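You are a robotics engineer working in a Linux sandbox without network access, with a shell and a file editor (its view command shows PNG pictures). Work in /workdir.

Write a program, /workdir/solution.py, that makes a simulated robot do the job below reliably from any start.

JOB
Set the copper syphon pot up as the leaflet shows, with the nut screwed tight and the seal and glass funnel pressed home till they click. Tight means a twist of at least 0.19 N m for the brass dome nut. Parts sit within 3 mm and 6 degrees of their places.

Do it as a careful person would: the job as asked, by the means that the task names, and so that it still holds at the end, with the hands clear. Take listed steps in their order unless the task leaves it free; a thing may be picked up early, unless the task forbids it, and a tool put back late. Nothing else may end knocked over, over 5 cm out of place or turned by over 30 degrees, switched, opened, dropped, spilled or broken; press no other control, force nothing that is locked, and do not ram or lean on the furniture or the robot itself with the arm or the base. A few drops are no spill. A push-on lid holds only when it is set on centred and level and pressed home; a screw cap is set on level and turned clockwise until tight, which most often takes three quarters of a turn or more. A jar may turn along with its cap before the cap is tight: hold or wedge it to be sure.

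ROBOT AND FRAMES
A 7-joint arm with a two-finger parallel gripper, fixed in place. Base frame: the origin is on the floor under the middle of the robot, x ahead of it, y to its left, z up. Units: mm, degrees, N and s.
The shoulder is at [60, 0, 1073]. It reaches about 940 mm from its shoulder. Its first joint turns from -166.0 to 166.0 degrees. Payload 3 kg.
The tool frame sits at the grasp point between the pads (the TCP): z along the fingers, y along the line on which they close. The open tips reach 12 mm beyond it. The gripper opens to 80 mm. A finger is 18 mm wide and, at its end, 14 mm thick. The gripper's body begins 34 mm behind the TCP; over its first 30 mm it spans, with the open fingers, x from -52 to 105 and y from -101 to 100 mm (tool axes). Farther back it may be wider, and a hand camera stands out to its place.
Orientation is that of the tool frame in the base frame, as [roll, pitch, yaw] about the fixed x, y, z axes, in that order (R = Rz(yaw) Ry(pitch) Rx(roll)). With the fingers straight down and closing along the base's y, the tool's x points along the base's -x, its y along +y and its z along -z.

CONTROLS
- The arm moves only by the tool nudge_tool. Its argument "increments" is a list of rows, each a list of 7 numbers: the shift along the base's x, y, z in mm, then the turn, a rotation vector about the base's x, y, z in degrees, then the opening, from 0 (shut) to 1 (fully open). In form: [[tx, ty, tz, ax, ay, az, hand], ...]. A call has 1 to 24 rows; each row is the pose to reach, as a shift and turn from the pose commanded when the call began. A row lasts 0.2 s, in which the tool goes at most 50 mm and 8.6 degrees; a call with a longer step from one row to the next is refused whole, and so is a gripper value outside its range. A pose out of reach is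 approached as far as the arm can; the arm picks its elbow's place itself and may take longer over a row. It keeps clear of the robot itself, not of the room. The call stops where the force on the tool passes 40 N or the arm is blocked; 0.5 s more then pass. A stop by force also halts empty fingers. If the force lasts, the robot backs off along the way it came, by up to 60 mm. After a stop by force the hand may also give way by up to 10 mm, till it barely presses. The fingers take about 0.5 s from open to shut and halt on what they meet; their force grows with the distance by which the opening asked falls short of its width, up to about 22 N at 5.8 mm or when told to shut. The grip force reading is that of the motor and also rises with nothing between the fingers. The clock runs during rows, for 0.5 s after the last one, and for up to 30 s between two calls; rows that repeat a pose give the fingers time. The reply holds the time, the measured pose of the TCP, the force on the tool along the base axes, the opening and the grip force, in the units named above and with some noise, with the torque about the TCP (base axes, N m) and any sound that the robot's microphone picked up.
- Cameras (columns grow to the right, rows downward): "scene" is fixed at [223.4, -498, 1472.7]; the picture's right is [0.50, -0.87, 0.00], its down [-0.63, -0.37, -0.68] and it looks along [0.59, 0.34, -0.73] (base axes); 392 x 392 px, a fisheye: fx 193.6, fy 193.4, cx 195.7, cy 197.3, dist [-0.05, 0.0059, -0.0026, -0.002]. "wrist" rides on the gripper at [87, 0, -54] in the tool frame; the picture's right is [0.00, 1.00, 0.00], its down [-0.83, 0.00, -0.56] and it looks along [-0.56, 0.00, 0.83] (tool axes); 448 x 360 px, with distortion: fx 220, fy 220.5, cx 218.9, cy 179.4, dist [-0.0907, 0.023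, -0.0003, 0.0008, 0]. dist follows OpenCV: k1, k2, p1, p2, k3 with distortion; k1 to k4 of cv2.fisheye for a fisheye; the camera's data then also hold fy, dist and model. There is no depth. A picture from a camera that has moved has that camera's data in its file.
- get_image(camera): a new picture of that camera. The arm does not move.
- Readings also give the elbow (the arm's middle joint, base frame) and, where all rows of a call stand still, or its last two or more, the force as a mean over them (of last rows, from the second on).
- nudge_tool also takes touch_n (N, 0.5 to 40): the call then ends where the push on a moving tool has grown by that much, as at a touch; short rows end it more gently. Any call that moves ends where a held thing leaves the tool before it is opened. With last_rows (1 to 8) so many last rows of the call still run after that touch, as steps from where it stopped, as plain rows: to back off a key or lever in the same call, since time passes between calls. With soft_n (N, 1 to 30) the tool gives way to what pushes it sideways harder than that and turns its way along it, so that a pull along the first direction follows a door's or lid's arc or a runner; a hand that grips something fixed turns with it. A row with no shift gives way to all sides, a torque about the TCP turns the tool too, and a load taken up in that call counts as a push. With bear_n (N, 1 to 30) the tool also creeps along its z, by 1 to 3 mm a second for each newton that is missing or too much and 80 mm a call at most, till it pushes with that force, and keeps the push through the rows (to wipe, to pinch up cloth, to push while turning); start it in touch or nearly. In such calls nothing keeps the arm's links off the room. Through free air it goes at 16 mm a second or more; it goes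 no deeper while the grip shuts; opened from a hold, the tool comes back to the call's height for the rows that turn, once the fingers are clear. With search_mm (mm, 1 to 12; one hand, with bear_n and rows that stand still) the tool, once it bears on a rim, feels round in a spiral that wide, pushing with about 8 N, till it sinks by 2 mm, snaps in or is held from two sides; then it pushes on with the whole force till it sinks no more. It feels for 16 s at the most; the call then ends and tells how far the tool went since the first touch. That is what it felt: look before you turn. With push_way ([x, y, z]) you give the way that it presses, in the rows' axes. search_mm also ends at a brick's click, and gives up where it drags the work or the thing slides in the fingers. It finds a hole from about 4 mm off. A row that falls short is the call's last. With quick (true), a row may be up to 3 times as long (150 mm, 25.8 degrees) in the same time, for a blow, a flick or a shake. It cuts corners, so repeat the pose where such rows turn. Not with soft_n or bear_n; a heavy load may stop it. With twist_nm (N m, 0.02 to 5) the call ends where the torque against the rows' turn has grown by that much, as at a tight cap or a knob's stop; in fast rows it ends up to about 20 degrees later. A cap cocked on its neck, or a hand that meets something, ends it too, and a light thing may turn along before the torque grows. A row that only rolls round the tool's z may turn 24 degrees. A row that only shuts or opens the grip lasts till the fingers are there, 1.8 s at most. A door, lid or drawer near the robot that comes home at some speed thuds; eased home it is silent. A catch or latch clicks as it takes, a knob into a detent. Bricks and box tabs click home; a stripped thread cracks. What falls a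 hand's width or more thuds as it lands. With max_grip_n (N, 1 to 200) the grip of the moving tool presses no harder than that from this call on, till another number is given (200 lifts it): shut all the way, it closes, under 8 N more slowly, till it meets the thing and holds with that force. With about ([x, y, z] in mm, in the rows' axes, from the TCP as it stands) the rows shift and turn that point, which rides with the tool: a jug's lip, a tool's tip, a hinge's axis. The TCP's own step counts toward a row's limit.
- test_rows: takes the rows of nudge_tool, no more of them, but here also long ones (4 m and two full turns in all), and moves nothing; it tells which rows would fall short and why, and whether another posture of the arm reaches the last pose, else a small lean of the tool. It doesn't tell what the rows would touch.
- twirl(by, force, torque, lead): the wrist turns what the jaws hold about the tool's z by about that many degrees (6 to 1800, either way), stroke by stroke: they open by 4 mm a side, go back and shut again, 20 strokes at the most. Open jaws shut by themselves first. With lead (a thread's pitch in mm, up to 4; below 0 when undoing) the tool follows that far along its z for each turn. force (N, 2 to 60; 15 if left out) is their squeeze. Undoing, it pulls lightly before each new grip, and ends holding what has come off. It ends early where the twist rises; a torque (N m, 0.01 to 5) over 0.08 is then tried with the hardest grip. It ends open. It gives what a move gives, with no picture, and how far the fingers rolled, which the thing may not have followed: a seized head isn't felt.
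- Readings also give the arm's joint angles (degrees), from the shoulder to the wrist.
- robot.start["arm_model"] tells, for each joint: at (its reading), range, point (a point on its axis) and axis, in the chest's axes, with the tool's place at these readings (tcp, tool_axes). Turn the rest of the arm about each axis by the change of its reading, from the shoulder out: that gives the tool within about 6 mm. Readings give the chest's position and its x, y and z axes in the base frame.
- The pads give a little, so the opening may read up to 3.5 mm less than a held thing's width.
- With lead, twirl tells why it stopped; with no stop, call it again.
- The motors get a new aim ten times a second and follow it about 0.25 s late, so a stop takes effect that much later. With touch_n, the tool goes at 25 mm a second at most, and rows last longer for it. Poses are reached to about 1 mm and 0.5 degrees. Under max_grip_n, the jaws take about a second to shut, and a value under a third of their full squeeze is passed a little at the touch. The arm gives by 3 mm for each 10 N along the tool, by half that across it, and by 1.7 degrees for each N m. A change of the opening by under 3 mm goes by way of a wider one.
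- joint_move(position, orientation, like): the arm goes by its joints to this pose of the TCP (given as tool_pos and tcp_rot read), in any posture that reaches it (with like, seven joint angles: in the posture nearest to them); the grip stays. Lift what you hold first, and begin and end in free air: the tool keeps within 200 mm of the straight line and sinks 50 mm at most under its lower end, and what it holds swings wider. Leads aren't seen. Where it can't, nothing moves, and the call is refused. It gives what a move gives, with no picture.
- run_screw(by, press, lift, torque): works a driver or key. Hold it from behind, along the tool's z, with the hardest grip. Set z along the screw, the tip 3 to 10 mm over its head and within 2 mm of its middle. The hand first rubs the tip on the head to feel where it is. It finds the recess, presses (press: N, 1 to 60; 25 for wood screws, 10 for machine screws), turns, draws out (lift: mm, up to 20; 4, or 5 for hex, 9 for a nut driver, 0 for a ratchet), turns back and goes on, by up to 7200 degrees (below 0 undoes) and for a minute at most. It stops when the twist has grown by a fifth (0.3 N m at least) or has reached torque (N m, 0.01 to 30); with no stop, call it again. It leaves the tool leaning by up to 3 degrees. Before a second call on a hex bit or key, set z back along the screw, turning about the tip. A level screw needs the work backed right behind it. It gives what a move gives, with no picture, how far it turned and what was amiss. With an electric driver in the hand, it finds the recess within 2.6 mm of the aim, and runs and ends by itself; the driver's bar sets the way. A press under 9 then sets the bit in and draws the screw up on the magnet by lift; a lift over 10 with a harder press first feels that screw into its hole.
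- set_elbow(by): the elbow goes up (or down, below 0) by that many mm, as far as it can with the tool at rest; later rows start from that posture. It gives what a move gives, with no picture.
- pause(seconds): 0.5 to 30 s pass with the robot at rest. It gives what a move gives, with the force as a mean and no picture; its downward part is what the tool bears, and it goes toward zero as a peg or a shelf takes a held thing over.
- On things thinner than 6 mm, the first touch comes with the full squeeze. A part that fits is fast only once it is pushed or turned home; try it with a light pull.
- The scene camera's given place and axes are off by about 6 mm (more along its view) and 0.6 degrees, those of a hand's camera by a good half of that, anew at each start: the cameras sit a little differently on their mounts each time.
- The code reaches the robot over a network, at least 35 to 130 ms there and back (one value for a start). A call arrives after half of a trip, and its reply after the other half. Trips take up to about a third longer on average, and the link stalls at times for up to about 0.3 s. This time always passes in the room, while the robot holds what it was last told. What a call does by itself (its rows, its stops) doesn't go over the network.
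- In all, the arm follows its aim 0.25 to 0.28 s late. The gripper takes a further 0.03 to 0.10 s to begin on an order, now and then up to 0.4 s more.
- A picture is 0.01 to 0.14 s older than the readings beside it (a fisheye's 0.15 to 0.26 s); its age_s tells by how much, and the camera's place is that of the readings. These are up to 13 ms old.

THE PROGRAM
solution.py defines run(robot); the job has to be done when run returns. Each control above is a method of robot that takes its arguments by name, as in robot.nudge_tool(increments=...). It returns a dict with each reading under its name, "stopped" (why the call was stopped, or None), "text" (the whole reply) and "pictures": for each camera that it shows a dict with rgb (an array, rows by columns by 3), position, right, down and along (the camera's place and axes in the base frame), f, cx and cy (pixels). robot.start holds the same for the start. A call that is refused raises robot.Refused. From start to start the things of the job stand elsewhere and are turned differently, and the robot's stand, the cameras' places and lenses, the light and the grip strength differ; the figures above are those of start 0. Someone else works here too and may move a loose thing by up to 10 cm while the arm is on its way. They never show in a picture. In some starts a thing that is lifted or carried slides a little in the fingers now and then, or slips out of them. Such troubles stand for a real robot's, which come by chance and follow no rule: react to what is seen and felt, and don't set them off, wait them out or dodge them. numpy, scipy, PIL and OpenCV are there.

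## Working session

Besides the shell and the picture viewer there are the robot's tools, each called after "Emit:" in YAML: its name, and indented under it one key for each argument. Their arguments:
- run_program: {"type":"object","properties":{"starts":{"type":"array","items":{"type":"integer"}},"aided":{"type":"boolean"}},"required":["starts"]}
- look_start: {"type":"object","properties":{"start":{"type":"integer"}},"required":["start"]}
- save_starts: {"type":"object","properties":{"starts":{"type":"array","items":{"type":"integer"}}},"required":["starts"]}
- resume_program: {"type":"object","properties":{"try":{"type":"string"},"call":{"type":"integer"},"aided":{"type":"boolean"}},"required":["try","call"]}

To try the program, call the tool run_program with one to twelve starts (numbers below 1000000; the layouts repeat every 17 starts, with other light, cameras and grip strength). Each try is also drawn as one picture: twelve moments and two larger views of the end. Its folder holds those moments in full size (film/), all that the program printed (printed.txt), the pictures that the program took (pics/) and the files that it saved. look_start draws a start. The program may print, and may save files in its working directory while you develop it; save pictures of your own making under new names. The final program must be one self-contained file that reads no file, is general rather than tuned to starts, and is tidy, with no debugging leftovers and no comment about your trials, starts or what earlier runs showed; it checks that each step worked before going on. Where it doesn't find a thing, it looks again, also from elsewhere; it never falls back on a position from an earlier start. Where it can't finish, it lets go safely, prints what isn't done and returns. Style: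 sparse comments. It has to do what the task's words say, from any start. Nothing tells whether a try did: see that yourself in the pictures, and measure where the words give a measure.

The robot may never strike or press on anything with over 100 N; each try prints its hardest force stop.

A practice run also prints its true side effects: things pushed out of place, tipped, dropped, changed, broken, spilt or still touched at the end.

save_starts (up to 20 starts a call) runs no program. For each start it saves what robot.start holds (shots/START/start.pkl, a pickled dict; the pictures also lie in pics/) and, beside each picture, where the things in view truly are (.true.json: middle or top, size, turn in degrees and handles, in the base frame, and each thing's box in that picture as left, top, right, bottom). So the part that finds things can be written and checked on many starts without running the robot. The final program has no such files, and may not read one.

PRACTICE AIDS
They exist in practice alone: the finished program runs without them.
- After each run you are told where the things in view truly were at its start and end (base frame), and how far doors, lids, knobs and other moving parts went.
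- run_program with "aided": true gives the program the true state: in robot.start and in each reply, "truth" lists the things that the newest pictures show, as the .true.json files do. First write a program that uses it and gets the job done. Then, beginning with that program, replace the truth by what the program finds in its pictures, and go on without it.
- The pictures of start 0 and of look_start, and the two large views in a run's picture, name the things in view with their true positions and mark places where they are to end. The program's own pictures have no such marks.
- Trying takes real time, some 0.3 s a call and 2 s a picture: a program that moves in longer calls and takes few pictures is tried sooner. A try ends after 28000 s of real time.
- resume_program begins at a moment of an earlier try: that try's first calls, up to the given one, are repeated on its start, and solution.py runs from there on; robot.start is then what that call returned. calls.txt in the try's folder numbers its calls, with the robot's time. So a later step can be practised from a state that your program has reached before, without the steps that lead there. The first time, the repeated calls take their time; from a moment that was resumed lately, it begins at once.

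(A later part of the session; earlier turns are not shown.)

Emit:
run_program:
  starts: [128,129,130,131,132,133,134,135,136,142]
  aided: true

```text
start 128: the program ran to its end; ended at 1896 s after 713 calls; force stops 0; side effects: vac paddle is still touched; picture: runs/049_start128/film.png
truly, at the start (base frame, mm): copper spirit burner middle [637.0, 380.0, 769.0], turned -49.0 degrees; white wick holder middle [407.0, 717.0, 775.0], turned -21.0 degrees; steel snuffer middle [484.0, 326.0, 761.0], turned -65.0 degrees; steel windscreen middle [697.0, 260.0, 777.0], turned -61.0 degrees; copper fork arm middle [339.0, 606.0, 754.0], turned -58.0 degrees; collared glass globe middle [484.0, 711.0, 818.0], turned -21.0 degrees; white cloth filter middle [336.0, 751.0, 803.0], turned -21.0 degrees; copper syphon lid middle [753.0, 369.0, 764.0], turned -43.0 degrees; round handled stirrer middle [458.0, 772.0, 823.0], turned -21.0 degrees; brass dome nut middle [473.0, 423.0, 761.0], turned -62.0 degrees; red rubber seal middle [583.0, 295.0, 760.0], turned -42.0 degrees; small glass funnel middle [402.0, 777.0, 877.0], turned -21.0 degrees; walnut syphon stand middle [535.0, 493.0, 854.0], turned -45.0 degrees; beech drying board middle [432.0, 744.0, 810.0], turned -21.0 degrees
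truly, at the end (base frame, mm): copper spirit burner middle [546.0, 481.0, 782.0], turned 38.0 degrees; steel snuffer middle [546.0, 482.0, 822.0], turned -45.0 degrees; steel windscreen middle [547.0, 481.0, 814.0], turned 2.0 degrees; copper fork arm middle [523.0, 503.0, 944.0], turned -48.0 degrees; collared glass globe middle [545.0, 479.0, 905.0], turned -71.0 degrees; white cloth filter middle [436.0, 656.0, 774.0], turned 129.0 degrees; copper syphon lid middle [545.0, 479.0, 1089.0], turned -19.0 degrees; round handled stirrer middle [325.0, 629.0, 1068.0], turned -29.0 degrees; brass dome nut middle [494.0, 535.0, 960.0], turned -80.0 degrees; small glass funnel middle [545.0, 479.0, 977.0], turned -36.0 degrees; beech drying board middle [429.0, 698.0, 810.0], turned -9.0 degrees; flask cup middle [678.0, 835.0, 982.0], turned -45.0 degrees; walnut syphon stand middle [534.0, 493.0, 854.0], turned -46.0 degrees; vacuum flask middle [678.0, 835.0, 876.0], turned -45.0 degrees
truly, parts that move: dial turns from 0 (shut) to 355 (open) degrees: 0 at the start, 0 to 0 on the way, 0 at the end
## burner ok [547.0, 481.0, 782.0] tilt 0 yaw 38.0
## wick holder ok [547.0, 481.0, 806.0] tilt 0 yaw -33.0
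## snuffer ok [546.0, 480.0, 822.0] tilt 0 yaw -44.0
## windscreen ok [547.0, 480.0, 814.0] tilt 0 yaw 2.0
## fork arm ok [524.0, 504.0, 936.0] tilt 16 yaw -45.0
## nut ok [494.0, 535.0, 960.0] tilt 0 yaw -80.0
## globe ok [546.0, 479.0, 905.0] tilt 0 yaw -72.0
## seal ok [545.0, 479.0, 960.0] tilt 0 yaw -31.0
## funnel ok [545.0, 479.0, 977.0] tilt 0 yaw -36.0
filter: dropped
filter: the filter is not found
filter: the filter is not found
## filter FAILED [433.0, 703.0, 774.0] tilt 85 yaw -28.0
## lid ok [545.0, 479.0, 1089.0] tilt 0 yaw -19.0
stirrer: dropped
stirrer: the stirrer is not found
stirrer: the stirrer is not found
## stirrer FAILED [325.0, 629.0, 1068.0] tilt 74 yaw -29.0

start 129: the program ran to its end; ended at 1179 s after 570 calls; force stops 0; side effects: none; picture: runs/049_start129/film.png
truly, at the start (base frame, mm): copper spirit burner middle [644.0, 380.0, 769.0], turned -46.0 degrees; white wick holder middle [369.0, 691.0, 775.0], turned -64.0 degrees; steel snuffer middle [497.0, 349.0, 761.0], turned -12.0 degrees; steel windscreen middle [696.0, 249.0, 777.0], turned -19.0 degrees; copper fork arm middle [304.0, 547.0, 754.0], turned -64.0 degrees; collared glass globe middle [422.0, 635.0, 818.0], turned -64.0 degrees; white cloth filter middle [340.0, 764.0, 803.0], turned -64.0 degrees; copper syphon lid middle [778.0, 340.0, 764.0], turned -41.0 degrees; round handled stirrer middle [444.0, 697.0, 823.0], turned -64.0 degrees; brass dome nut middle [433.0, 415.0, 761.0], turned -39.0 degrees; red rubber seal middle [547.0, 300.0, 760.0], turned -13.0 degrees; small glass funnel middle [406.0, 738.0, 877.0], turned -64.0 degrees; beech drying board middle [406.0, 694.0, 810.0], turned -64.0 degrees
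truly, at the end (base frame, mm): copper spirit burner middle [548.0, 481.0, 782.0], turned 43.0 degrees; steel snuffer middle [548.0, 482.0, 822.0], turned 40.0 degrees; steel windscreen middle [548.0, 482.0, 814.0], turned 44.0 degrees; copper fork arm middle [523.0, 504.0, 944.0], turned -48.0 degrees; collared glass globe middle [545.0, 480.0, 905.0], turned -106.0 degrees; white cloth filter middle [544.0, 480.0, 1025.0], turned 44.0 degrees; copper syphon lid middle [545.0, 480.0, 1089.0], turned -27.0 degrees; round handled stirrer middle [607.0, 470.0, 838.0], turned 134.0 degrees; brass dome nut middle [494.0, 535.0, 960.0], turned -59.0 degrees; red rubber seal middle [545.0, 480.0, 960.0], turned -1.0 degrees; small glass funnel middle [545.0, 480.0, 977.0], turned -85.0 degrees; walnut syphon stand middle [534.0, 494.0, 854.0], turned -46.0 degrees; leaflet middle [850.0, 517.0, 883.0], turned -48.0 degrees; beech drying board middle [406.0, 694.0, 810.0], turned -63.0 degrees; flask cup middle [678.0, 835.0, 982.0], turned -45.0 degrees; vacuum flask middle [678.0, 835.0, 876.0], turned -45.0 degrees
## burner ok [549.0, 480.0, 782.0] tilt 0 yaw 44.0
## wick holder ok [549.0, 481.0, 806.0] tilt 0 yaw -21.0
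## snuffer ok [549.0, 481.0, 822.0] tilt 0 yaw 40.0
## windscreen ok [550.0, 481.0, 814.0] tilt 0 yaw 45.0
## fork arm ok [524.0, 504.0, 936.0] tilt 16 yaw -45.0
## nut ok [494.0, 535.0, 960.0] tilt 0 yaw -59.0
## globe ok [545.0, 479.0, 905.0] tilt 0 yaw -106.0
## seal ok [545.0, 480.0, 960.0] tilt 0 yaw -1.0
## funnel ok [545.0, 480.0, 977.0] tilt 0 yaw -84.0
filter: dropped
## filter ok [544.0, 480.0, 1025.0] tilt 0 yaw 44.0
lid: it slipped out of the fingers
## lid ok [545.0, 480.0, 1089.0] tilt 0 yaw -27.0
stirrer: dropped
## stirrer ok [607.0, 470.0, 838.0] tilt 0 yaw 134.0

start 130: the program ran to its end; ended at 2097 s after 806 calls; force stops 0; side effects: vac paddle on the floor; picture: runs/049_start130/film.png
truly, at the start (base frame, mm): copper spirit burner middle [622.0, 384.0, 769.0], turned -39.0 degrees; steel snuffer middle [499.0, 363.0, 761.0], turned -68.0 degrees; steel windscreen middle [677.0, 272.0, 777.0], turned -12.0 degrees; copper fork arm middle [343.0, 530.0, 754.0], turned -43.0 degrees; collared glass globe middle [440.0, 674.0, 818.0], turned -26.0 degrees; white cloth filter middle [296.0, 726.0, 803.0], turned -26.0 degrees; copper syphon lid middle [742.0, 390.0, 764.0], turned -52.0 degrees; brass dome nut middle [444.0, 395.0, 761.0], turned -41.0 degrees; red rubber seal middle [590.0, 307.0, 760.0], turned -30.0 degrees; small glass funnel middle [364.0, 747.0, 877.0], turned -26.0 degrees
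truly, at the end (base frame, mm): copper spirit burner middle [548.0, 481.0, 782.0], turned 152.0 degrees; steel windscreen middle [548.0, 481.0, 814.0], turned 52.0 degrees; copper fork arm middle [523.0, 503.0, 944.0], turned -47.0 degrees; collared glass globe middle [546.0, 480.0, 905.0], turned -70.0 degrees; white cloth filter middle [398.0, 628.0, 772.0], turned -20.0 degrees; copper syphon lid middle [547.0, 480.0, 1089.0], turned -47.0 degrees; brass dome nut middle [494.0, 535.0, 960.0], turned -64.0 degrees; red rubber seal middle [546.0, 480.0, 960.0], turned -17.0 degrees; small glass funnel middle [546.0, 480.0, 977.0], turned -47.0 degrees; beech drying board middle [366.0, 669.0, 810.0], turned -6.0 degrees; walnut syphon stand middle [535.0, 494.0, 854.0], turned -45.0 degrees; vacuum flask middle [678.0, 835.0, 876.0], turned -45.0 degrees; flask cup middle [678.0, 835.0, 982.0], turned -45.0 degrees
burner: it does not go in
burner: it does not go in
## burner ok [549.0, 480.0, 782.0] tilt 0 yaw 152.0
## wick holder ok [549.0, 480.0, 806.0] tilt 0 yaw -21.0
## snuffer ok [549.0, 480.0, 822.0] tilt 0 yaw -18.0
## windscreen ok [549.0, 480.0, 814.0] tilt 0 yaw 52.0
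## fork arm ok [524.0, 504.0, 936.0] tilt 16 yaw -45.0
## nut ok [494.0, 535.0, 960.0] tilt 0 yaw -64.0
## globe ok [546.0, 480.0, 905.0] tilt 0 yaw -70.0
## seal ok [547.0, 480.0, 960.0] tilt 0 yaw -17.0
## funnel ok [546.0, 480.0, 977.0] tilt 0 yaw -47.0
filter: dropped
filter: the filter is not found
filter: the filter is not found
## filter FAILED [407.0, 662.0, 772.0] tilt 90 yaw -40.0
## lid ok [547.0, 480.0, 1089.0] tilt 0 yaw -47.0
stirrer: dropped
stirrer: the stirrer is not found
stirrer: the stand is not found
## stirrer FAILED [224.0, 637.0, 9.0] tilt 87 yaw -31.0

start 131: the program ran to its end; ended at 2064 s after 881 calls; force stops 0; side effects: none; picture: runs/049_start131/film.png
truly, at the start (base frame, mm): copper spirit burner middle [637.0, 379.0, 769.0], turned -44.0 degrees; steel snuffer middle [398.0, 413.0, 761.0], turned -39.0 degrees; steel windscreen middle [698.0, 267.0, 777.0], turned -71.0 degrees; copper fork arm middle [314.0, 582.0, 754.0], turned -46.0 degrees; collared glass globe middle [463.0, 656.0, 818.0], turned -40.0 degrees; white cloth filter middle [337.0, 742.0, 803.0], turned -40.0 degrees; copper syphon lid middle [753.0, 370.0, 764.0], turned -41.0 degrees; round handled stirrer middle [459.0, 723.0, 823.0], turned -40.0 degrees; brass dome nut middle [429.0, 464.0, 761.0], turned -64.0 degrees; red rubber seal middle [526.0, 324.0, 760.0], turned -68.0 degrees; small glass funnel middle [407.0, 745.0, 877.0], turned -40.0 degrees; walnut syphon stand middle [535.0, 493.0, 854.0], turned -45.0 degrees
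truly, at the end (base frame, mm): copper spirit burner middle [548.0, 481.0, 782.0], turned 32.0 degrees; steel snuffer middle [548.0, 480.0, 822.0], turned 24.0 degrees; steel windscreen middle [548.0, 481.0, 814.0], turned -9.0 degrees; copper fork arm middle [524.0, 504.0, 944.0], turned -46.0 degrees; collared glass globe middle [546.0, 481.0, 905.0], turned -68.0 degrees; white cloth filter middle [414.0, 540.0, 764.0], turned 101.0 degrees; copper syphon lid middle [546.0, 480.0, 1089.0], turned -16.0 degrees; round handled stirrer middle [609.0, 470.0, 838.0], turned 136.0 degrees; brass dome nut middle [494.0, 535.0, 960.0], turned -99.0 degrees; red rubber seal middle [546.0, 481.0, 960.0], turned -64.0 degrees; small glass funnel middle [546.0, 481.0, 977.0], turned -61.0 degrees; walnut syphon stand middle [535.0, 494.0, 854.0], turned -45.0 degrees; leaflet middle [877.0, 496.0, 883.0], turned -49.0 degrees; beech drying board middle [356.0, 607.0, 810.0], turned 3.0 degrees; flask cup middle [678.0, 835.0, 982.0], turned -45.0 degrees; vacuum flask middle [678.0, 835.0, 876.0], turned -45.0 degrees
truly, parts that move: dial turns from 0 (shut) to 355 (open) degrees: 0 at the start, 0 to 0 on the way, 0 at the end
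## burner ok [548.0, 479.0, 782.0] tilt 0 yaw 32.0
## wick holder ok [549.0, 481.0, 806.0] tilt 0 yaw -33.0
## snuffer ok [549.0, 479.0, 822.0] tilt 0 yaw 24.0
## windscreen ok [549.0, 481.0, 814.0] tilt 0 yaw -8.0
## fork arm ok [524.0, 504.0, 936.0] tilt 16 yaw -45.0
## nut ok [494.0, 535.0, 960.0] tilt 0 yaw -99.0
## globe ok [547.0, 480.0, 905.0] tilt 0 yaw -71.0
## seal ok [546.0, 480.0, 960.0] tilt 0 yaw -66.0
funnel: it does not go in
## funnel ok [546.0, 481.0, 977.0] tilt 0 yaw -61.0
filter: dropped
filter: there is no room to take hold
filter: there is no room to take hold
filter: there is no room to take hold
filter: there is no room to take hold
filter: there is no room to take hold
## filter FAILED [438.0, 596.0, 764.0] tilt 99 yaw -136.0
## lid ok [546.0, 480.0, 1089.0] tilt 0 yaw -16.0
stirrer: dropped
## stirrer ok [609.0, 470.0, 838.0] tilt 0 yaw 136.0

start 132: the program ran to its end; ended at 1710 s after 708 calls; force stops 0; side effects: vac filter on the floor; picture: runs/049_start132/film.png
truly, at the start (base frame, mm): copper spirit burner middle [644.0, 412.0, 769.0], turned -47.0 degrees; white wick holder middle [333.0, 699.0, 775.0], turned -44.0 degrees; steel snuffer middle [477.0, 345.0, 761.0], turned -63.0 degrees; steel windscreen middle [630.0, 281.0, 777.0], turned -72.0 degrees; copper fork arm middle [319.0, 592.0, 754.0], turned -37.0 degrees; collared glass globe middle [401.0, 663.0, 818.0], turned -44.0 degrees; white cloth filter middle [280.0, 757.0, 803.0], turned -44.0 degrees; copper syphon lid middle [739.0, 377.0, 764.0], turned -45.0 degrees; round handled stirrer middle [401.0, 730.0, 823.0], turned -44.0 degrees; brass dome nut middle [436.0, 430.0, 761.0], turned -64.0 degrees; red rubber seal middle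 [528.0, 322.0, 760.0], turned -38.0 degrees; small glass funnel middle [351.0, 756.0, 877.0], turned -44.0 degrees
truly, at the end (base frame, mm): copper spirit burner middle [548.0, 481.0, 782.0], turned 134.0 degrees; steel snuffer middle [548.0, 481.0, 822.0], turned 11.0 degrees; steel windscreen middle [548.0, 481.0, 814.0], turned -9.0 degrees; copper fork arm middle [525.0, 505.0, 944.0], turned -48.0 degrees; collared glass globe middle [547.0, 481.0, 905.0], turned -72.0 degrees; white cloth filter middle [-119.0, 1032.0, 14.0], turned -149.0 degrees; copper syphon lid middle [547.0, 481.0, 1089.0], turned -21.0 degrees; round handled stirrer middle [609.0, 469.0, 838.0], turned 133.0 degrees; brass dome nut middle [496.0, 536.0, 960.0], turned -84.0 degrees; red rubber seal middle [547.0, 481.0, 960.0], turned -26.0 degrees; small glass funnel middle [547.0, 481.0, 977.0], turned -60.0 degrees; walnut syphon stand middle [535.0, 494.0, 854.0], turned -47.0 degrees; leaflet middle [828.0, 517.0, 883.0], turned -45.0 degrees; beech drying board middle [363.0, 657.0, 810.0], turned -37.0 degrees; flask cup middle [679.0, 834.0, 982.0], turned -45.0 degrees; vacuum flask middle [679.0, 834.0, 876.0], turned -45.0 degrees
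## burner ok [548.0, 479.0, 782.0] tilt 0 yaw 135.0
## wick holder ok [548.0, 479.0, 806.0] tilt 0 yaw -19.0
## snuffer ok [549.0, 479.0, 822.0] tilt 0 yaw 12.0
## windscreen ok [548.0, 479.0, 814.0] tilt 0 yaw -8.0
## fork arm ok [524.0, 503.0, 936.0] tilt 16 yaw -45.0
## nut ok [496.0, 536.0, 960.0] tilt 0 yaw -84.0
## globe ok [547.0, 480.0, 905.0] tilt 0 yaw -72.0
## seal ok [547.0, 480.0, 960.0] tilt 0 yaw -26.0
## funnel ok [547.0, 481.0, 977.0] tilt 0 yaw -60.0
filter: dropped
filter: the filter is not found
filter: the filter is not found
## filter FAILED [-119.0, 1032.0, 14.0] tilt 99 yaw -149.0
## lid ok [547.0, 481.0, 1089.0] tilt 0 yaw -21.0
stirrer: dropped
## stirrer ok [609.0, 469.0, 838.0] tilt 0 yaw 133.0

start 133: the program ran to its end; ended at 962 s after 475 calls; force stops 0; side effects: vac paddle is still touched; picture: runs/049_start133/film.png
truly, at the start (base frame, mm): copper spirit burner middle [648.0, 410.0, 769.0], turned -43.0 degrees; steel windscreen middle [642.0, 259.0, 777.0], turned -67.0 degrees; copper fork arm middle [332.0, 534.0, 754.0], turned -57.0 degrees; collared glass globe middle [432.0, 622.0, 818.0], turned -46.0 degrees; white cloth filter middle [314.0, 720.0, 803.0], turned -46.0 degrees; copper syphon lid middle [768.0, 353.0, 764.0], turned -27.0 degrees; round handled stirrer middle [434.0, 689.0, 823.0], turned -46.0 degrees; brass dome nut middle [430.0, 390.0, 761.0], turned -80.0 degrees; red rubber seal middle [494.0, 349.0, 760.0], turned -47.0 degrees; small glass funnel middle [385.0, 716.0, 877.0], turned -46.0 degrees
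truly, at the end (base frame, mm): copper spirit burner middle [551.0, 490.0, 782.0], turned 131.0 degrees; steel windscreen middle [551.0, 491.0, 814.0], turned -1.0 degrees; copper fork arm middle [525.0, 512.0, 944.0], turned -44.0 degrees; collared glass globe middle [548.0, 490.0, 905.0], turned -104.0 degrees; white cloth filter middle [548.0, 490.0, 1025.0], turned -115.0 degrees; copper syphon lid middle [549.0, 490.0, 1089.0], turned -11.0 degrees; round handled stirrer middle [434.0, 689.0, 863.0], turned -15.0 degrees; brass dome nut middle [494.0, 542.0, 960.0], turned -99.0 degrees; red rubber seal middle [548.0, 490.0, 960.0], turned -43.0 degrees; small glass funnel middle [548.0, 490.0, 977.0], turned -68.0 degrees; beech drying board middle [398.0, 674.0, 810.0], turned -46.0 degrees; walnut syphon stand middle [536.0, 502.0, 854.0], turned -43.0 degrees; vacuum flask middle [679.0, 834.0, 876.0], turned -45.0 degrees; flask cup middle [679.0, 834.0, 982.0], turned -45.0 degrees
## burner ok [549.0, 480.0, 782.0] tilt 0 yaw 128.0
## wick holder ok [549.0, 480.0, 806.0] tilt 0 yaw -21.0
## snuffer ok [549.0, 480.0, 822.0] tilt 0 yaw -9.0
## windscreen ok [549.0, 480.0, 814.0] tilt 0 yaw -3.0
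fork arm: it does not sit in its place
## fork arm ok [526.0, 512.0, 936.0] tilt 16 yaw -42.0
## nut ok [494.0, 542.0, 960.0] tilt 0 yaw -99.0
## globe ok [548.0, 490.0, 905.0] tilt 0 yaw -104.0
## seal ok [549.0, 490.0, 960.0] tilt 0 yaw -43.0
## funnel ok [549.0, 490.0, 977.0] tilt 0 yaw -68.0
filter: dropped
## filter ok [548.0, 490.0, 1025.0] tilt 0 yaw -115.0
## lid ok [549.0, 490.0, 1089.0] tilt 0 yaw -11.0
olution.py", line 1912, in _run
    try: job.do(step); _print('##', step.name, 'ok', state(step.name))
         ~~~~~~^^^^^^
  File "solution.py", line 1769, in do
    self.place(step)
    ~~~~~~~~~~^^^^^^
  File "solution.py", line 1841, in g
    r = f(s, *a, **k)
  File "solution.py", line 1575, in place
    self.insert(step)
    ~~~~~~~~~~~^^^^^^
  File "solution.py", line 1896, in insert
    way = job.bench.route(arm.tool, arm.joints, stops[:1], job.load()) or [raised(arm.tool, 30)]
                                                ~~~~~^^^^
TypeError: 'NoneType' object is not subscriptable

start 134: the program ran to its end; ended at 1369 s after 614 calls; force stops 0; side effects: vac filter is still touched; picture: runs/049_start134/film.png
truly, at the start (base frame, mm): copper spirit burner middle [638.0, 388.0, 769.0], turned -46.0 degrees; white wick holder middle [368.0, 719.0, 775.0], turned -30.0 degrees; steel snuffer middle [472.0, 361.0, 761.0], turned -77.0 degrees; steel windscreen middle [687.0, 272.0, 777.0], turned -16.0 degrees; copper fork arm middle [323.0, 590.0, 754.0], turned -42.0 degrees; collared glass globe middle [443.0, 700.0, 818.0], turned -30.0 degrees; white cloth filter middle [304.0, 763.0, 803.0], turned -30.0 degrees; copper syphon lid middle [757.0, 388.0, 764.0], turned -48.0 degrees; round handled stirrer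 middle [427.0, 765.0, 823.0], turned -30.0 degrees; brass dome nut middle [423.0, 445.0, 761.0], turned -82.0 degrees; red rubber seal middle [541.0, 315.0, 760.0], turned -55.0 degrees; small glass funnel middle [373.0, 778.0, 877.0], turned -30.0 degrees; walnut syphon stand middle [535.0, 493.0, 854.0], turned -45.0 degrees
truly, at the end (base frame, mm): copper spirit burner middle [548.0, 481.0, 782.0], turned 40.0 degrees; steel snuffer middle [549.0, 481.0, 822.0], turned -14.0 degrees; steel windscreen middle [548.0, 481.0, 814.0], turned 47.0 degrees; copper fork arm middle [523.0, 503.0, 944.0], turned -47.0 degrees; collared glass globe middle [547.0, 479.0, 905.0], turned -71.0 degrees; white cloth filter middle [637.0, 442.0, 871.0], turned 13.0 degrees; copper syphon lid middle [547.0, 480.0, 1089.0], turned -60.0 degrees; round handled stirrer middle [306.0, 700.0, 759.0], turned -150.0 degrees; brass dome nut middle [494.0, 535.0, 960.0], turned -47.0 degrees; red rubber seal middle [547.0, 479.0, 960.0], turned -43.0 degrees; small glass funnel middle [547.0, 479.0, 977.0], turned -60.0 degrees; walnut syphon stand middle [535.0, 493.0, 854.0], turned -46.0 degrees; leaflet middle [878.0, 486.0, 883.0], turned -46.0 degrees; vacuum flask middle [678.0, 835.0, 876.0], turned -45.0 degrees; flask cup middle [678.0, 835.0, 982.0], turned -45.0 degrees; sponge middle [933.0, 693.0, 766.0]
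## burner ok [549.0, 481.0, 782.0] tilt 0 yaw 41.0
## wick holder ok [549.0, 481.0, 806.0] tilt 0 yaw -33.0
## snuffer ok [549.0, 480.0, 822.0] tilt 0 yaw -13.0
## windscreen ok [549.0, 481.0, 814.0] tilt 0 yaw 47.0
## fork arm ok [524.0, 504.0, 936.0] tilt 16 yaw -45.0
## nut ok [494.0, 535.0, 960.0] tilt 0 yaw -47.0
## globe ok [546.0, 480.0, 905.0] tilt 0 yaw -71.0
## seal ok [546.0, 479.0, 960.0] tilt 0 yaw -43.0
## funnel ok [547.0, 479.0, 977.0] tilt 0 yaw -60.0
filter: dropped
filter: the filter is not found
filter: the filter is not found
## filter FAILED [372.0, 776.0, 903.0] tilt 0 yaw -103.0
## lid ok [547.0, 480.0, 1089.0] tilt 0 yaw -60.0
stirrer: dropped
## stirrer ok [306.0, 700.0, 759.0] tilt 87 yaw -150.0

start 135: the program ran to its end; ended at 573 s after 251 calls; force stops 0; side effects: vac nut on the floor; picture: runs/049_start135/film.png
truly, at the start (base frame, mm): copper spirit burner middle [630.0, 381.0, 769.0], turned -46.0 degrees; white wick holder middle [320.0, 704.0, 775.0], turned -51.0 degrees; steel snuffer middle [441.0, 414.0, 761.0], turned -56.0 degrees; steel windscreen middle [687.0, 279.0, 777.0], turned -26.0 degrees; copper fork arm middle [314.0, 561.0, 754.0], turned -61.0 degrees; collared glass globe middle [384.0, 660.0, 818.0], turned -51.0 degrees; white cloth filter middle [276.0, 769.0, 803.0], turned -51.0 degrees; copper syphon lid middle [762.0, 377.0, 764.0], turned -39.0 degrees; round handled stirrer middle [393.0, 726.0, 823.0], turned -51.0 degrees; brass dome nut middle [394.0, 465.0, 761.0], turned -73.0 degrees; red rubber seal middle [533.0, 304.0, 760.0], turned -59.0 degrees; small glass funnel middle [346.0, 758.0, 877.0], turned -51.0 degrees
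truly, at the end (base frame, mm): copper spirit burner middle [548.0, 480.0, 782.0], turned 29.0 degrees; steel snuffer middle [549.0, 481.0, 822.0], turned -5.0 degrees; steel windscreen middle [548.0, 480.0, 814.0], turned 38.0 degrees; copper fork arm middle [524.0, 504.0, 936.0], turned -45.0 degrees; collared glass globe middle [384.0, 660.0, 818.0], turned -51.0 degrees; white cloth filter middle [276.0, 769.0, 803.0], turned -51.0 degrees; copper syphon lid middle [762.0, 377.0, 764.0], turned -39.0 degrees; round handled stirrer middle [393.0, 726.0, 823.0], turned -51.0 degrees; red rubber seal middle [533.0, 304.0, 760.0], turned -59.0 degrees; small glass funnel middle [346.0, 758.0, 877.0], turned -51.0 degrees; walnut syphon stand middle [535.0, 493.0, 854.0], turned -45.0 degrees; beech drying board middle [356.0, 714.0, 810.0], turned -51.0 degrees
## burner ok [548.0, 480.0, 782.0] tilt 0 yaw 29.0
## wick holder ok [549.0, 479.0, 806.0] tilt 0 yaw -20.0
## snuffer ok [549.0, 480.0, 822.0] tilt 0 yaw -5.0
## windscreen ok [548.0, 480.0, 814.0] tilt 0 yaw 38.0
## fork arm ok [524.0, 504.0, 936.0] tilt 16 yaw -45.0
nut: it slipped out of the fingers
nut: the nut is not found
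nut: the nut is not found
## nut FAILED [758.0, 582.0, 12.0] tilt 73 yaw -54.0

start 136: the program ran to its end; ended at 1015 s after 515 calls; force stops 0; side effects: none; picture: runs/049_start136/film.png
truly, at the start (base frame, mm): copper spirit burner middle [637.0, 396.0, 769.0], turned -35.0 degrees; white wick holder middle [415.0, 712.0, 775.0], turned -25.0 degrees; steel snuffer middle [492.0, 338.0, 761.0], turned -68.0 degrees; steel windscreen middle [672.0, 263.0, 777.0], turned -36.0 degrees; copper fork arm middle [318.0, 610.0, 754.0], turned -32.0 degrees; collared glass globe middle [491.0, 700.0, 818.0], turned -25.0 degrees; white cloth filter middle [347.0, 750.0, 803.0], turned -25.0 degrees; copper syphon lid middle [757.0, 378.0, 764.0], turned -56.0 degrees; round handled stirrer middle [470.0, 763.0, 823.0], turned -25.0 degrees; brass dome nut middle [420.0, 578.0, 761.0], turned -54.0 degrees; red rubber seal middle [451.0, 400.0, 760.0], turned -37.0 degrees; small glass funnel middle [415.0, 771.0, 877.0], turned -25.0 degrees
truly, at the end (base frame, mm): copper spirit burner middle [548.0, 480.0, 782.0], turned 147.0 degrees; steel snuffer middle [547.0, 481.0, 822.0], turned -6.0 degrees; steel windscreen middle [547.0, 481.0, 814.0], turned 26.0 degrees; copper fork arm middle [524.0, 504.0, 944.0], turned -48.0 degrees; collared glass globe middle [546.0, 480.0, 905.0], turned -101.0 degrees; white cloth filter middle [414.0, 769.0, 903.0], turned -151.0 degrees; copper syphon lid middle [546.0, 480.0, 1089.0], turned 5.0 degrees; round handled stirrer middle [470.0, 763.0, 823.0], turned -25.0 degrees; brass dome nut middle [495.0, 536.0, 960.0], turned -37.0 degrees; small glass funnel middle [546.0, 480.0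, 977.0], turned -53.0 degrees; beech drying board middle [442.0, 736.0, 810.0], turned -25.0 degrees; flask cup middle [679.0, 834.0, 982.0], turned -45.0 degrees; walnut syphon stand middle [535.0, 494.0, 854.0], turned -47.0 degrees; vacuum flask middle [679.0, 834.0, 876.0], turned -45.0 degrees
## burner ok [549.0, 479.0, 782.0] tilt 0 yaw 148.0
## wick holder ok [549.0, 479.0, 806.0] tilt 0 yaw -18.0
## snuffer ok [549.0, 480.0, 822.0] tilt 0 yaw -5.0
## windscreen ok [549.0, 480.0, 814.0] tilt 0 yaw 27.0
## fork arm ok [524.0, 504.0, 936.0] tilt 16 yaw -45.0
nut: it slipped out of the fingers
## nut ok [495.0, 536.0, 960.0] tilt 0 yaw -37.0
## globe ok [546.0, 480.0, 905.0] tilt 0 yaw -96.0
## seal ok [546.0, 479.0, 960.0] tilt 0 yaw -35.0
## funnel ok [546.0, 480.0, 977.0] tilt 0 yaw -48.0
filter: dropped
filter: the filter is not found
filter: the filter is not found
## filter FAILED [414.0, 769.0, 903.0] tilt 0 yaw -151.0
lid: it slipped out of the fingers
## lid ok [546.0, 480.0, 1089.0] tilt 0 yaw 5.0
stirrer: there is no room to take hold
stirrer: the stirrer is not found
stirrer: the stirrer is not found
## stirrer FAILED [470.0, 763.0, 823.0] tilt 0 yaw -25.0

start 142: the program ran to its end; ended at 1914 s after 817 calls; force stops 0; side effects: vac filter on the floor; picture: runs/049_start142/film.png
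truly, at the start (base frame, mm): copper spirit burner middle [646.0, 405.0, 769.0], turned -23.0 degrees; white wick holder middle [343.0, 703.0, 775.0], turned -47.0 degrees; steel snuffer middle [477.0, 387.0, 761.0], turned -12.0 degrees; steel windscreen middle [734.0, 279.0, 777.0], turned -54.0 degrees; copper fork arm middle [340.0, 538.0, 754.0], turned -24.0 degrees; collared glass globe middle [409.0, 664.0, 818.0], turned -47.0 degrees; white cloth filter middle [294.0, 764.0, 803.0], turned -47.0 degrees; copper syphon lid middle [772.0, 365.0, 764.0], turned -42.0 degrees; round handled stirrer middle [413.0, 730.0, 823.0], turned -47.0 degrees; brass dome nut middle [423.0, 421.0, 761.0], turned -56.0 degrees; red rubber seal middle [578.0, 317.0, 760.0], turned -60.0 degrees; small glass funnel middle [365.0, 759.0, 877.0], turned -47.0 degrees
truly, at the end (base frame, mm): copper spirit burner middle [538.0, 468.0, 782.0], turned 32.0 degrees; steel snuffer middle [538.0, 468.0, 822.0], turned 31.0 degrees; steel windscreen middle [537.0, 468.0, 814.0], turned 1.0 degrees; copper fork arm middle [518.0, 495.0, 944.0], turned -54.0 degrees; collared glass globe middle [538.0, 467.0, 905.0], turned -76.0 degrees; copper syphon lid middle [537.0, 466.0, 1089.0], turned -40.0 degrees; round handled stirrer middle [499.0, 655.0, 755.0], turned -167.0 degrees; red rubber seal middle [538.0, 467.0, 960.0], turned -67.0 degrees; small glass funnel middle [538.0, 467.0, 977.0], turned -68.0 degrees; beech drying board middle [341.0, 652.0, 810.0], turned -42.0 degrees; walnut syphon stand middle [527.0, 483.0, 854.0], turned -53.0 degrees; vacuum flask middle [679.0, 834.0, 876.0], turned -45.0 degrees; flask cup middle [679.0, 834.0, 982.0], turned -45.0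 degrees; leaflet middle [794.0, 566.0, 883.0], turned -46.0 degrees
## burner ok [547.0, 480.0, 782.0] tilt 0 yaw 40.0
## wick holder ok [548.0, 479.0, 806.0] tilt 0 yaw -33.0
## snuffer ok [548.0, 478.0, 822.0] tilt 0 yaw 40.0
## windscreen ok [547.0, 480.0, 814.0] tilt 0 yaw 9.0
## fork arm ok [524.0, 504.0, 936.0] tilt 16 yaw -45.0
## nut ok [492.0, 529.0, 960.0] tilt 0 yaw -20.0
globe: it met something on the way in
## globe ok [537.0, 468.0, 905.0] tilt 0 yaw -78.0
## seal ok [537.0, 467.0, 960.0] tilt 0 yaw -68.0
## funnel ok [538.0, 467.0, 977.0] tilt 0 yaw -68.0
filter: dropped
filter: the filter is not found
filter: the filter is not found
## filter FAILED [-497.0, 156.0, 14.0] tilt 99 yaw 47.0
## lid ok [537.0, 466.0, 1089.0] tilt 0 yaw -40.0
stirrer: dropped
stirrer: there is no room to take hold
stirrer: there is no room to take hold
stirrer: there is no room to take hold
stirrer: there is no room to take hold
stirrer: there is no room to take hold
## stirrer FAILED [499.0, 655.0, 755.0] tilt 90 yaw -167.0
```

```bash
cd /workdir; f(){ awk "/## drop $2/{p=1} p" runs/049_start$1/log.txt | grep -vE "shot|joint_move|see (lid|snuffer|windscreen)|found stand|see stand" | cut -c1-190 | head -$3; }; echo 128; f 128 filter 32; echo 130; f 130 filter 26; echo 134; f 134 filter 30; echo 136; f 136 filter 26
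```

```text
128
[344] ## drop filter [401.2, 664.7, 930.9]
[345]    nudge_tool {} [401.6, 665.1, 1027.6] F [-0.16, 0.03, 0.02] w 26.70  thud 
[346] == filter REGROUP filter: dropped t 836.30
[347] SEEK stand
[353] see board err [-0.6, -0.6, 0.0] tilt 0.0/0 yaw -21.2/-21.0 q 0.80
[353] SEEK filter
[359] see board err [-0.2, -0.4, 0.0] tilt 0.0/0 yaw -21.3/-21.0 q 0.73
[359] see filter NONE q 0.12 0.14
[359] sight filter 85 0.41 t99 h53 [-8,-5,10]; 0.36 t86 h64 [-9,-6,17]; 0.31 t86 h-47 [37,-183,15]; 0.27 t86 h-49 [23,-195,15]; 0.27 t86 h163 [-44,92,17]
[368] judge filter 85 0.27 t99 h70 [6,-4,10]; 0.27 t99 h70 [7,-5,10]; 0.26 t97 h68 [5,-4,9]; 0.26 t97 h68 [5,-4,9]; 0.24 t86 h167 [-27,-12,-3]
[372] judge filter 85 0.25 t99 h65 [3,-3,10]; 0.25 t99 h46 [-7,4,10]; 0.23 t96 h48 [-7,3,8]; 0.22 t97 h68 [5,-4,9]; 0.21 t86 h59 [-16,10,17]
[378] judge filter 85 0.25 t91 h-51 [71,-187,9]; 0.24 t99 h-45 [38,-190,8]; 0.23 t93 h-45 [39,-192,10]; 0.22 t99 h-54 [68,-186,8]; 0.21 t99 h37 [39,-180,8]
[386] judge filter 85 0.23 t95 h-45 [39,-193,8]; 0.22 t99 h-55 [45,-212,8]; 0.22 t106 h44 [41,-177,12]; 0.21 t99 h-144 [27,-182,8]; 0.21 t99 h-45 [38,-193,8]
[389] judge filter 85 0.21 t36 h-147 [9,-199,14]; 0.19 t39 h-113 [17,-205,13]; 0.18 t99 h-45 [39,-193,8]; 0.18 t99 h-45 [39,-193,8]; 0.18 t71 h131 [40,-215,20]
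[395] judge filter 85 0.20 t95 h154 [-54,103,16]; 0.18 t99 h140 [-32,101,10]; 0.17 t99 h152 [-55,108,10]; 0.16 t101 h140 [-33,100,9]; 0.15 t72 h177 [-66,101,23]
[401] judge filter 85 0.24 t86 h-138 [32,-145,-3]; 0.23 t86 h48 [24,-154,-3]; 0.21 t73 h-46 [48,-169,19]; 0.21 t99 h-143 [35,-163,8]; 0.20 t86 h123 [62,-195,15]
[404] judge filter 85 0.24 t86 h-138 [28,-149,-3]; 0.22 t87 h-137 [27,-149,-2]; 0.19 t99 h-53 [37,-195,8]; 0.19 t77 h-145 [27,-146,1]; 0.19 t88 h46 [22,-167,-18]
[408] see board err [-0.2, -0.2, 0.0] tilt 0.0/0 yaw -21.2/-21.0 q 0.77
[408] see filter NONE q 0.11 0.11
[408] sight filter 85 0.35 t99 h53 [-8,-5,10]; 0.33 t86 h58 [-5,-9,17]; 0.28 t99 h-30 [29,-21,10]; 0.27 t99 h130 [65,-257,8]; 0.26 t99 h-4 [52,70,10]
[416] judge filter 85 0.26 t99 h72 [7,-5,10]; 0.26 t97 h71 [8,-6,10]; 0.23 t86 h-26 [31,-36,-3]; 0.22 t99 h-7 [6,-39,-10]; 0.22 t86 h-11 [9,-42,-3]
[420] judge filter 85 0.22 t99 h72 [7,-5,10]; 0.20 t97 h70 [7,-5,9]; 0.20 t99 h-7 [5,-39,-10]; 0.20 t86 h-25 [32,-36,-3]; 0.19 t86 h-28 [20,-21,17]
[426] judge filter 85 0.27 t54 h-156 [83,-249,27]; 0.23 t37 h-134 [91,-252,34]; 0.22 t86 h-55 [55,-243,15]; 0.22 t58 h158 [82,-287,6]; 0.22 t99 h-56 [53,-240,8]
[426] sight filter 85 0.38 t90 h59 [-6,-10,15]; 0.32 t108 h147 [-42,-8,-4]; 0.30 t54 h-178 [45,-44,9]; 0.30 t54 h-142 [-15,12,29]; 0.30 t90 h-25 [18,-29,-5]
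[433] judge filter 85 0.30 t99 h154 [-39,-9,-10]; 0.27 t101 h150 [-37,-8,-13]; 0.26 t105 h152 [-35,-6,-8]; 0.24 t86 h155 [-38,-8,-3]; 0.22 t89 h153 [-36,-4,-8]
[441] judge filter 85 0.21 t89 h-22 [19,-30,-4]; 0.19 t16 h10 [13,-20,48]; 0.19 t108 h-33 [31,-15,6]; 0.19 t112 h-25 [27,-24,16]; 0.18 t86 h-28 [23,-12,17]
[446] judge filter 85 0.20 t86 h-23 [33,-35,-3]; 0.18 t86 h-33 [17,-22,17]; 0.17 t86 h160 [52,-43,-3]; 0.17 t99 h-30 [26,-29,10]; 0.16 t50 h-63 [19,-35,7]
[453] judge filter 85 0.31 t86 h165 [-29,-11,-3]; 0.29 t99 h68 [5,-3,10]; 0.26 t99 h55 [-3,0,10]; 0.25 t104 h72 [9,-5,15]; 0.24 t99 h68 [5,-3,10]
[457] judge filter 85 0.28 t86 h165 [-29,-11,-3]; 0.27 t99 h68 [5,-3,10]; 0.24 t96 h51 [-5,2,8]; 0.23 t99 h68 [5,-3,10]; 0.22 t99 h48 [-8,1,10]
[464] judge filter 85 0.39 t86 h59 [-1,-2,2]; 0.38 t87 h59 [-1,-2,3]; 0.32 t99 h62 [-1,-6,10]; 0.27 t106 h71 [8,-3,16]; 0.25 t86 h-23 [28,-34,-3]
[471] judge filter 85 0.33 t99 h52 [-5,1,10]; 0.29 t98 h52 [-5,1,10]; 0.26 t104 h56 [-2,1,14]; 0.24 t99 h148 [-30,9,10]; 0.22 t86 h-121 [-30,-49,-3]
[476] see board err [-0.2, -0.2, 0.0] tilt 0.0/0 yaw -21.2/-21.0 q 0.80
130
[382] ## drop filter [365.9, 627.8, 920.2]
[383]    nudge_tool {} [367.1, 628.2, 1016.6] F [-0.11, 0.04, -0.13] w 26.80  thud 
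[384] == filter REGROUP filter: dropped t 843.50
[385] SEEK stand
[391] SEEK filter
[397] see board err [0.1, 0.2, 0.0] tilt 0.0/0 yaw -25.8/-26.0 q 0.83
[397] see filter NONE q 0.14 0.11
[397] sight filter 90 0.41 t99 h48 [-9,-3,12]; 0.38 t86 h53 [-11,-1,19]; 0.30 t86 h-49 [62,-143,17]; 0.30 t99 h39 [63,-106,-8]; 0.29 t86 h159 [-53,110,19]
[404] judge filter 90 0.37 t91 h50 [0,-1,3]; 0.37 t91 h50 [-1,-1,3]; 0.36 t91 h51 [-1,-1,3]; 0.30 t99 h47 [-2,-1,12]; 0.26 t99 h51 [-4,0,12]
[413] judge filter 90 0.24 t99 h-47 [65,-149,10]; 0.24 t18 h35 [51,-150,39]; 0.24 t86 h135 [67,-176,17]; 0.23 t99 h45 [71,-149,10]; 0.22 t93 h-45 [65,-151,12]
[416] judge filter 90 0.21 t93 h-45 [66,-150,14]; 0.21 t86 h-78 [90,-150,17]; 0.20 t86 h47 [48,-118,-1]; 0.20 t99 h-47 [65,-150,10]; 0.20 t99 h-50 [50,-163,10]
[422] judge filter 90 0.23 t55 h101 [47,-122,7]; 0.21 t99 h-26 [102,-114,10]; 0.18 t86 h126 [94,-95,17]; 0.18 t19 h136 [79,-86,24]; 0.18 t86 h128 [67,-122,17]
[425] judge filter 90 0.20 t86 h125 [84,-103,17]; 0.19 t55 h165 [83,-86,7]; 0.18 t55 h101 [47,-123,7]; 0.17 t84 h126 [82,-102,18]; 0.17 t86 h-153 [68,-101,-1]
[431] judge filter 90 0.27 t88 h156 [-56,128,-3]; 0.23 t99 h145 [-32,121,-8]; 0.21 t86 h153 [-76,100,19]; 0.20 t98 h146 [-32,121,-7]; 0.19 t99 h136 [-43,112,12]
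[437] judge filter 90 0.21 t85 h158 [-56,128,-3]; 0.20 t113 h133 [-61,105,25]; 0.18 t86 h159 [-58,117,19]; 0.17 t86 h158 [-55,133,-1]; 0.13 t99 h-180 [-83,89,12]
[440] judge filter 90 0.29 t104 h142 [-59,121,6]; 0.28 t93 h152 [-57,128,-2]; 0.23 t112 h134 [-61,114,15]; 0.21 t99 h146 [-60,123,12]; 0.21 t94 h160 [-52,126,-3]
[443] see board err [0.1, 0.2, 0.0] tilt 0.0/0 yaw -25.8/-26.0 q 0.83
[443] see filter NONE q 0.15 0.13
[443] sight filter 90 0.32 t86 h47 [-3,-7,19]; 0.32 t99 h58 [-2,-6,12]; 0.32 t99 h-7 [17,-39,-8]; 0.30 t99 h-32 [22,-23,12]; 0.30 t99 h135 [155,-115,-8]
[451] judge filter 90 0.30 t113 h68 [13,-5,19]; 0.25 t99 h72 [13,0,12]; 0.22 t96 h70 [15,1,13]; 0.21 t53 h-97 [9,-36,9]; 0.19 t99 h159 [-9,-17,12]
[459] judge filter 90 0.39 t92 h51 [0,-1,3]; 0.27 t99 h51 [0,-4,12]; 0.24 t86 h155 [29,-37,-1]; 0.23 t86 h153 [25,-31,19]; 0.22 t97 h-28 [13,-26,-12]
[465] judge filter 90 0.25 t86 h134 [129,-115,17]; 0.24 t86 h172 [140,-148,17]; 0.23 t99 h-139 [146,-149,10]; 0.21 t99 h131 [138,-98,-8]; 0.20 t70 h167 [140,-145,23]
[468] judge filter 90 0.23 t86 h134 [142,-114,17]; 0.23 t99 h-28 [147,-150,10]; 0.23 t78 h152 [138,-145,21]; 0.22 t86 h153 [138,-145,17]; 0.22 t99 h-42 [165,-127,-8]
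[474] judge filter 90 0.28 t81 h-52 [102,-230,5]; 0.27 t86 h47 [147,-229,17]; 0.24 t86 h-45 [101,-228,-1]; 0.24 t79 h-47 [102,-229,0]; 0.23 t85 h47 [147,-229,16]
[478] judge filter 90 0.24 t82 h-51 [104,-227,0]; 0.23 t86 h-44 [101,-227,-1]; 0.23 t86 h35 [134,-216,17]; 0.22 t78 h-54 [103,-229,3]; 0.20 t99 h47 [104,-182,10]
[478] sight filter 90 0.36 t54 h-40 [-105,21,11]; 0.34 t108 h145 [-44,-3,-2]; 0.32 t54 h-47 [14,-36,11]; 0.31 t54 h176 [24,-39,11]; 0.31 t108 h-18 [19,-32,-2]
134
[307] ## drop filter [327.6, 726.9, 840.2]
[309] == filter REGROUP filter: dropped t 668.30
[310] SEEK stand
[316] SEEK filter
[322] see board err [0.1, -0.3, 0.0] tilt 0.0/0 yaw -30.5/-30.0 q 0.76
[322] see filter NONE q 0.18 0.15
[322] sight filter 0 0.29 t86 h159 [100,-71,-46]; 0.29 t99 h48 [21,21,-33]; 0.28 t86 h160 [92,-56,-26]; 0.27 t86 h178 [71,-28,-26]; 0.27 t86 h162 [121,-5,-26]
[328] judge filter 0 0.18 t37 h-152 [65,-64,-28]; 0.17 t57 h179 [100,-80,-36]; 0.15 t86 h157 [93,-70,-46]; 0.15 t86 h151 [102,-91,-46]; 0.15 t58 h-152 [83,-54,-11]
[331] judge filter 0 0.15 t60 h-51 [62,-56,-38]; 0.15 t57 h178 [99,-80,-36]; 0.14 t99 h-37 [90,-53,-33]; 0.14 t39 h-158 [66,-65,-29]; 0.13 t86 h-34 [110,-64,-26]
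[337] judge filter 115 0.21 t58 h-173 [73,-8,27]; 0.18 t36 h-109 [89,-16,33]; 0.17 t86 h-159 [90,-34,16]; 0.17 t86 h-159 [63,-19,16]; 0.16 t89 h-148 [65,-24,13]
[343] judge filter 115 0.21 t36 h-101 [154,-105,35]; 0.16 t99 h64 [142,-79,9]; 0.14 t73 h163 [152,-126,-1]; 0.14 t50 h-179 [134,-75,32]; 0.13 t86 h162 [152,-125,-4]
[351] judge filter 115 0.24 t86 h-31 [101,-94,-4]; 0.19 t97 h-29 [112,-100,-10]; 0.17 t50 h2 [113,-56,28]; 0.16 t105 h58 [141,-77,3]; 0.16 t86 h-144 [136,-107,16]
[361] judge filter 115 0.26 t99 h139 [212,-51,9]; 0.25 t99 h-18 [173,-29,9]; 0.22 t100 h138 [211,-51,9]; 0.21 t98 h-19 [173,-30,10]; 0.18 t106 h-16 [178,-36,16]
[365] judge filter 115 0.23 t99 h139 [212,-51,9]; 0.21 t100 h-24 [181,-18,3]; 0.18 t101 h140 [215,-45,10]; 0.17 t99 h-31 [180,-23,9]; 0.15 t99 h127 [168,-69,9]
[369] see board err [0.1, -0.2, 0.0] tilt 0.0/0 yaw -30.5/-30.0 q 0.75
[369] see filter NONE q 0.15 0.14
[369] sight filter 115 0.28 t86 h-52 [229,-229,14]; 0.26 t86 h161 [171,-64,16]; 0.25 t86 h-51 [199,-260,14]; 0.25 t86 h-48 [192,-255,14]; 0.24 t86 h47 [46,-37,16]
[376] judge filter 115 0.31 t71 h-45 [202,-242,20]; 0.31 t70 h-45 [202,-242,20]; 0.28 t86 h143 [244,-231,14]; 0.25 t88 h143 [244,-231,13]; 0.25 t88 h143 [244,-231,13]
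[379] judge filter 115 0.24 t86 h143 [244,-231,14]; 0.22 t99 h-20 [232,-257,7]; 0.22 t71 h-46 [218,-229,16]; 0.22 t71 h-46 [218,-229,16]; 0.21 t99 h-39 [236,-229,7]
[379] sight filter 115 0.35 t18 h-9 [61,-55,41]; 0.33 t54 h170 [155,-129,8]; 0.30 t54 h169 [152,-127,8]; 0.29 t36 h-98 [16,-44,15]; 0.29 t36 h-44 [32,-30,35]
[385] judge filter 115 0.36 t64 h-49 [37,-39,26]; 0.35 t64 h-44 [38,-38,26]; 0.33 t53 h-46 [36,-36,31]; 0.30 t86 h-40 [40,-36,16]; 0.28 t37 h-36 [34,-30,37]
[391] judge filter 115 0.35 t63 h-48 [37,-39,27]; 0.34 t60 h-47 [36,-38,28]; 0.29 t64 h-40 [39,-36,25]; 0.26 t37 h-41 [33,-32,35]; 0.23 t99 h-30 [33,-32,9]
[397] judge filter 115 0.31 t66 h-44 [39,-38,25]; 0.30 t52 h-41 [36,-33,31]; 0.27 t55 h-27 [39,-29,28]; 0.24 t86 h-55 [35,-41,16]; 0.21 t99 h-24 [38,-23,9]
[404] judge filter 115 0.18 t99 h148 [166,-126,9]; 0.16 t38 h-177 [175,-107,36]; 0.15 t33 h-108 [154,-105,34]; 0.14 t86 h163 [153,-128,-4]; 0.13 t99 h131 [161,-135,-11]
[409] judge filter 115 0.19 t99 h62 [182,-107,9]; 0.17 t86 h151 [170,-134,-4]; 0.17 t95 h61 [175,-101,14]; 0.17 t94 h61 [176,-101,12]; 0.15 t86 h61 [173,-101,16]
[412] see board err [0.0, -0.2, 0.0] tilt 0.0/0 yaw -30.4/-30.0 q 0.77
[412] see filter NONE q 0.14 0.16
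[412] sight filter 115 0.27 t86 h120 [236,-317,16]; 0.27 t86 h121 [237,-318,14]; 0.26 t99 h-142 [155,-306,-11]; 0.26 t99 h-40 [233,-306,9]; 0.25 t99 h-39 [235,-307,7]
[423] judge filter 115 0.24 t22 h-94 [262,-329,39]; 0.21 t92 h39 [239,-296,10]; 0.20 t91 h39 [239,-296,11]; 0.19 t99 h-51 [244,-332,9]; 0.19 t99 h-54 [233,-339,7]
[427] judge filter 115 0.21 t20 h-96 [262,-328,38]; 0.21 t35 h-116 [259,-332,32]; 0.20 t86 h23 [261,-333,16]; 0.20 t36 h-138 [257,-329,33]; 0.19 t86 h26 [265,-334,14]
136
[366] ## drop filter [417.3, 656.6, 944.2]
[367]    nudge_tool {} [417.1, 656.7, 1040.5] F [-0.12, -0.29, 0.14] w 27.60  thud 
[368] == filter REGROUP filter: dropped t 749.20
[369] SEEK stand
[375] see board err [-0.4, 0.5, 0.0] tilt 0.0/0 yaw -25.5/-25.0 q 0.81
[375] SEEK filter
[381] see board err [0.2, 0.3, 0.0] tilt 0.0/0 yaw -25.5/-25.0 q 0.80
[381] see filter NONE q 0.15 0.08
[381] sight filter 99 0.55 t99 h-160 [1,1,0]; 0.44 t86 h-156 [0,-2,7]; 0.39 t86 h21 [56,21,7]; 0.33 t99 h24 [52,22,0]; 0.31 t86 h163 [118,34,27]
[387] judge filter 99 0.54 t99 h-160 [1,1,0]; 0.51 t97 h-159 [1,1,1]; 0.51 t98 h-159 [1,1,1]; 0.51 t97 h-159 [1,1,1]; 0.47 t99 h-160 [0,0,1]
[387] ## found filter err [0.7, 1.1, -0.1] tilt 99.0/99 [354.0, 633.0, 764.0] tilt 99 yaw -76.0 h -159.98
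[387] == filter pick  t 784.60
[390] see filter err [0.9, 1.0, -0.1] tilt 99.0/99 q 0.51 0.52 0.47 0.39 0.36
[401] picked 3.60 lean -42 back 2.95 at 47.00 yaws (0,) yaw 199.93 q 0.44
[401] == filter set_down  t 811.00
[401] == filter rack [354.0, 634.0, 809.0] tilt 99 yaw -77.0
[408] hold err [-0.2, 0.1, -0.6] tilt 0.2/0 [39.5, -0.1, 28.9] q 0.44 0.45 0.29 0.19 0.47 0.34 0.23
[408] follow stand err [0.1, 0.3, 2.6] tilt 0.0/0 yaw -45.4/-47.0 q 0.00
[408] follow board err [0.5, -1.1, 0.0] tilt 0.0/0 yaw -25.3/-25.0 q 0.39
[413]    nudge_tool {'touch_n': 3} [414.1, 766.7, 903.0] F [0.3, -1.1, 0.5] w 3.60 stopped in row 14: the force on the tool changed by as much as was ask  
[413] depth 0.67 off [-0.6, -0.9]
[413] depth after 0.67
[415] SEEK filter
[418] == filter REGROUP filter: the filter is not found t 842.10
[419] SEEK stand
[425] see board err [-0.2, 0.6, 0.0] tilt 0.0/0 yaw -25.6/-25.0 q 0.83
```

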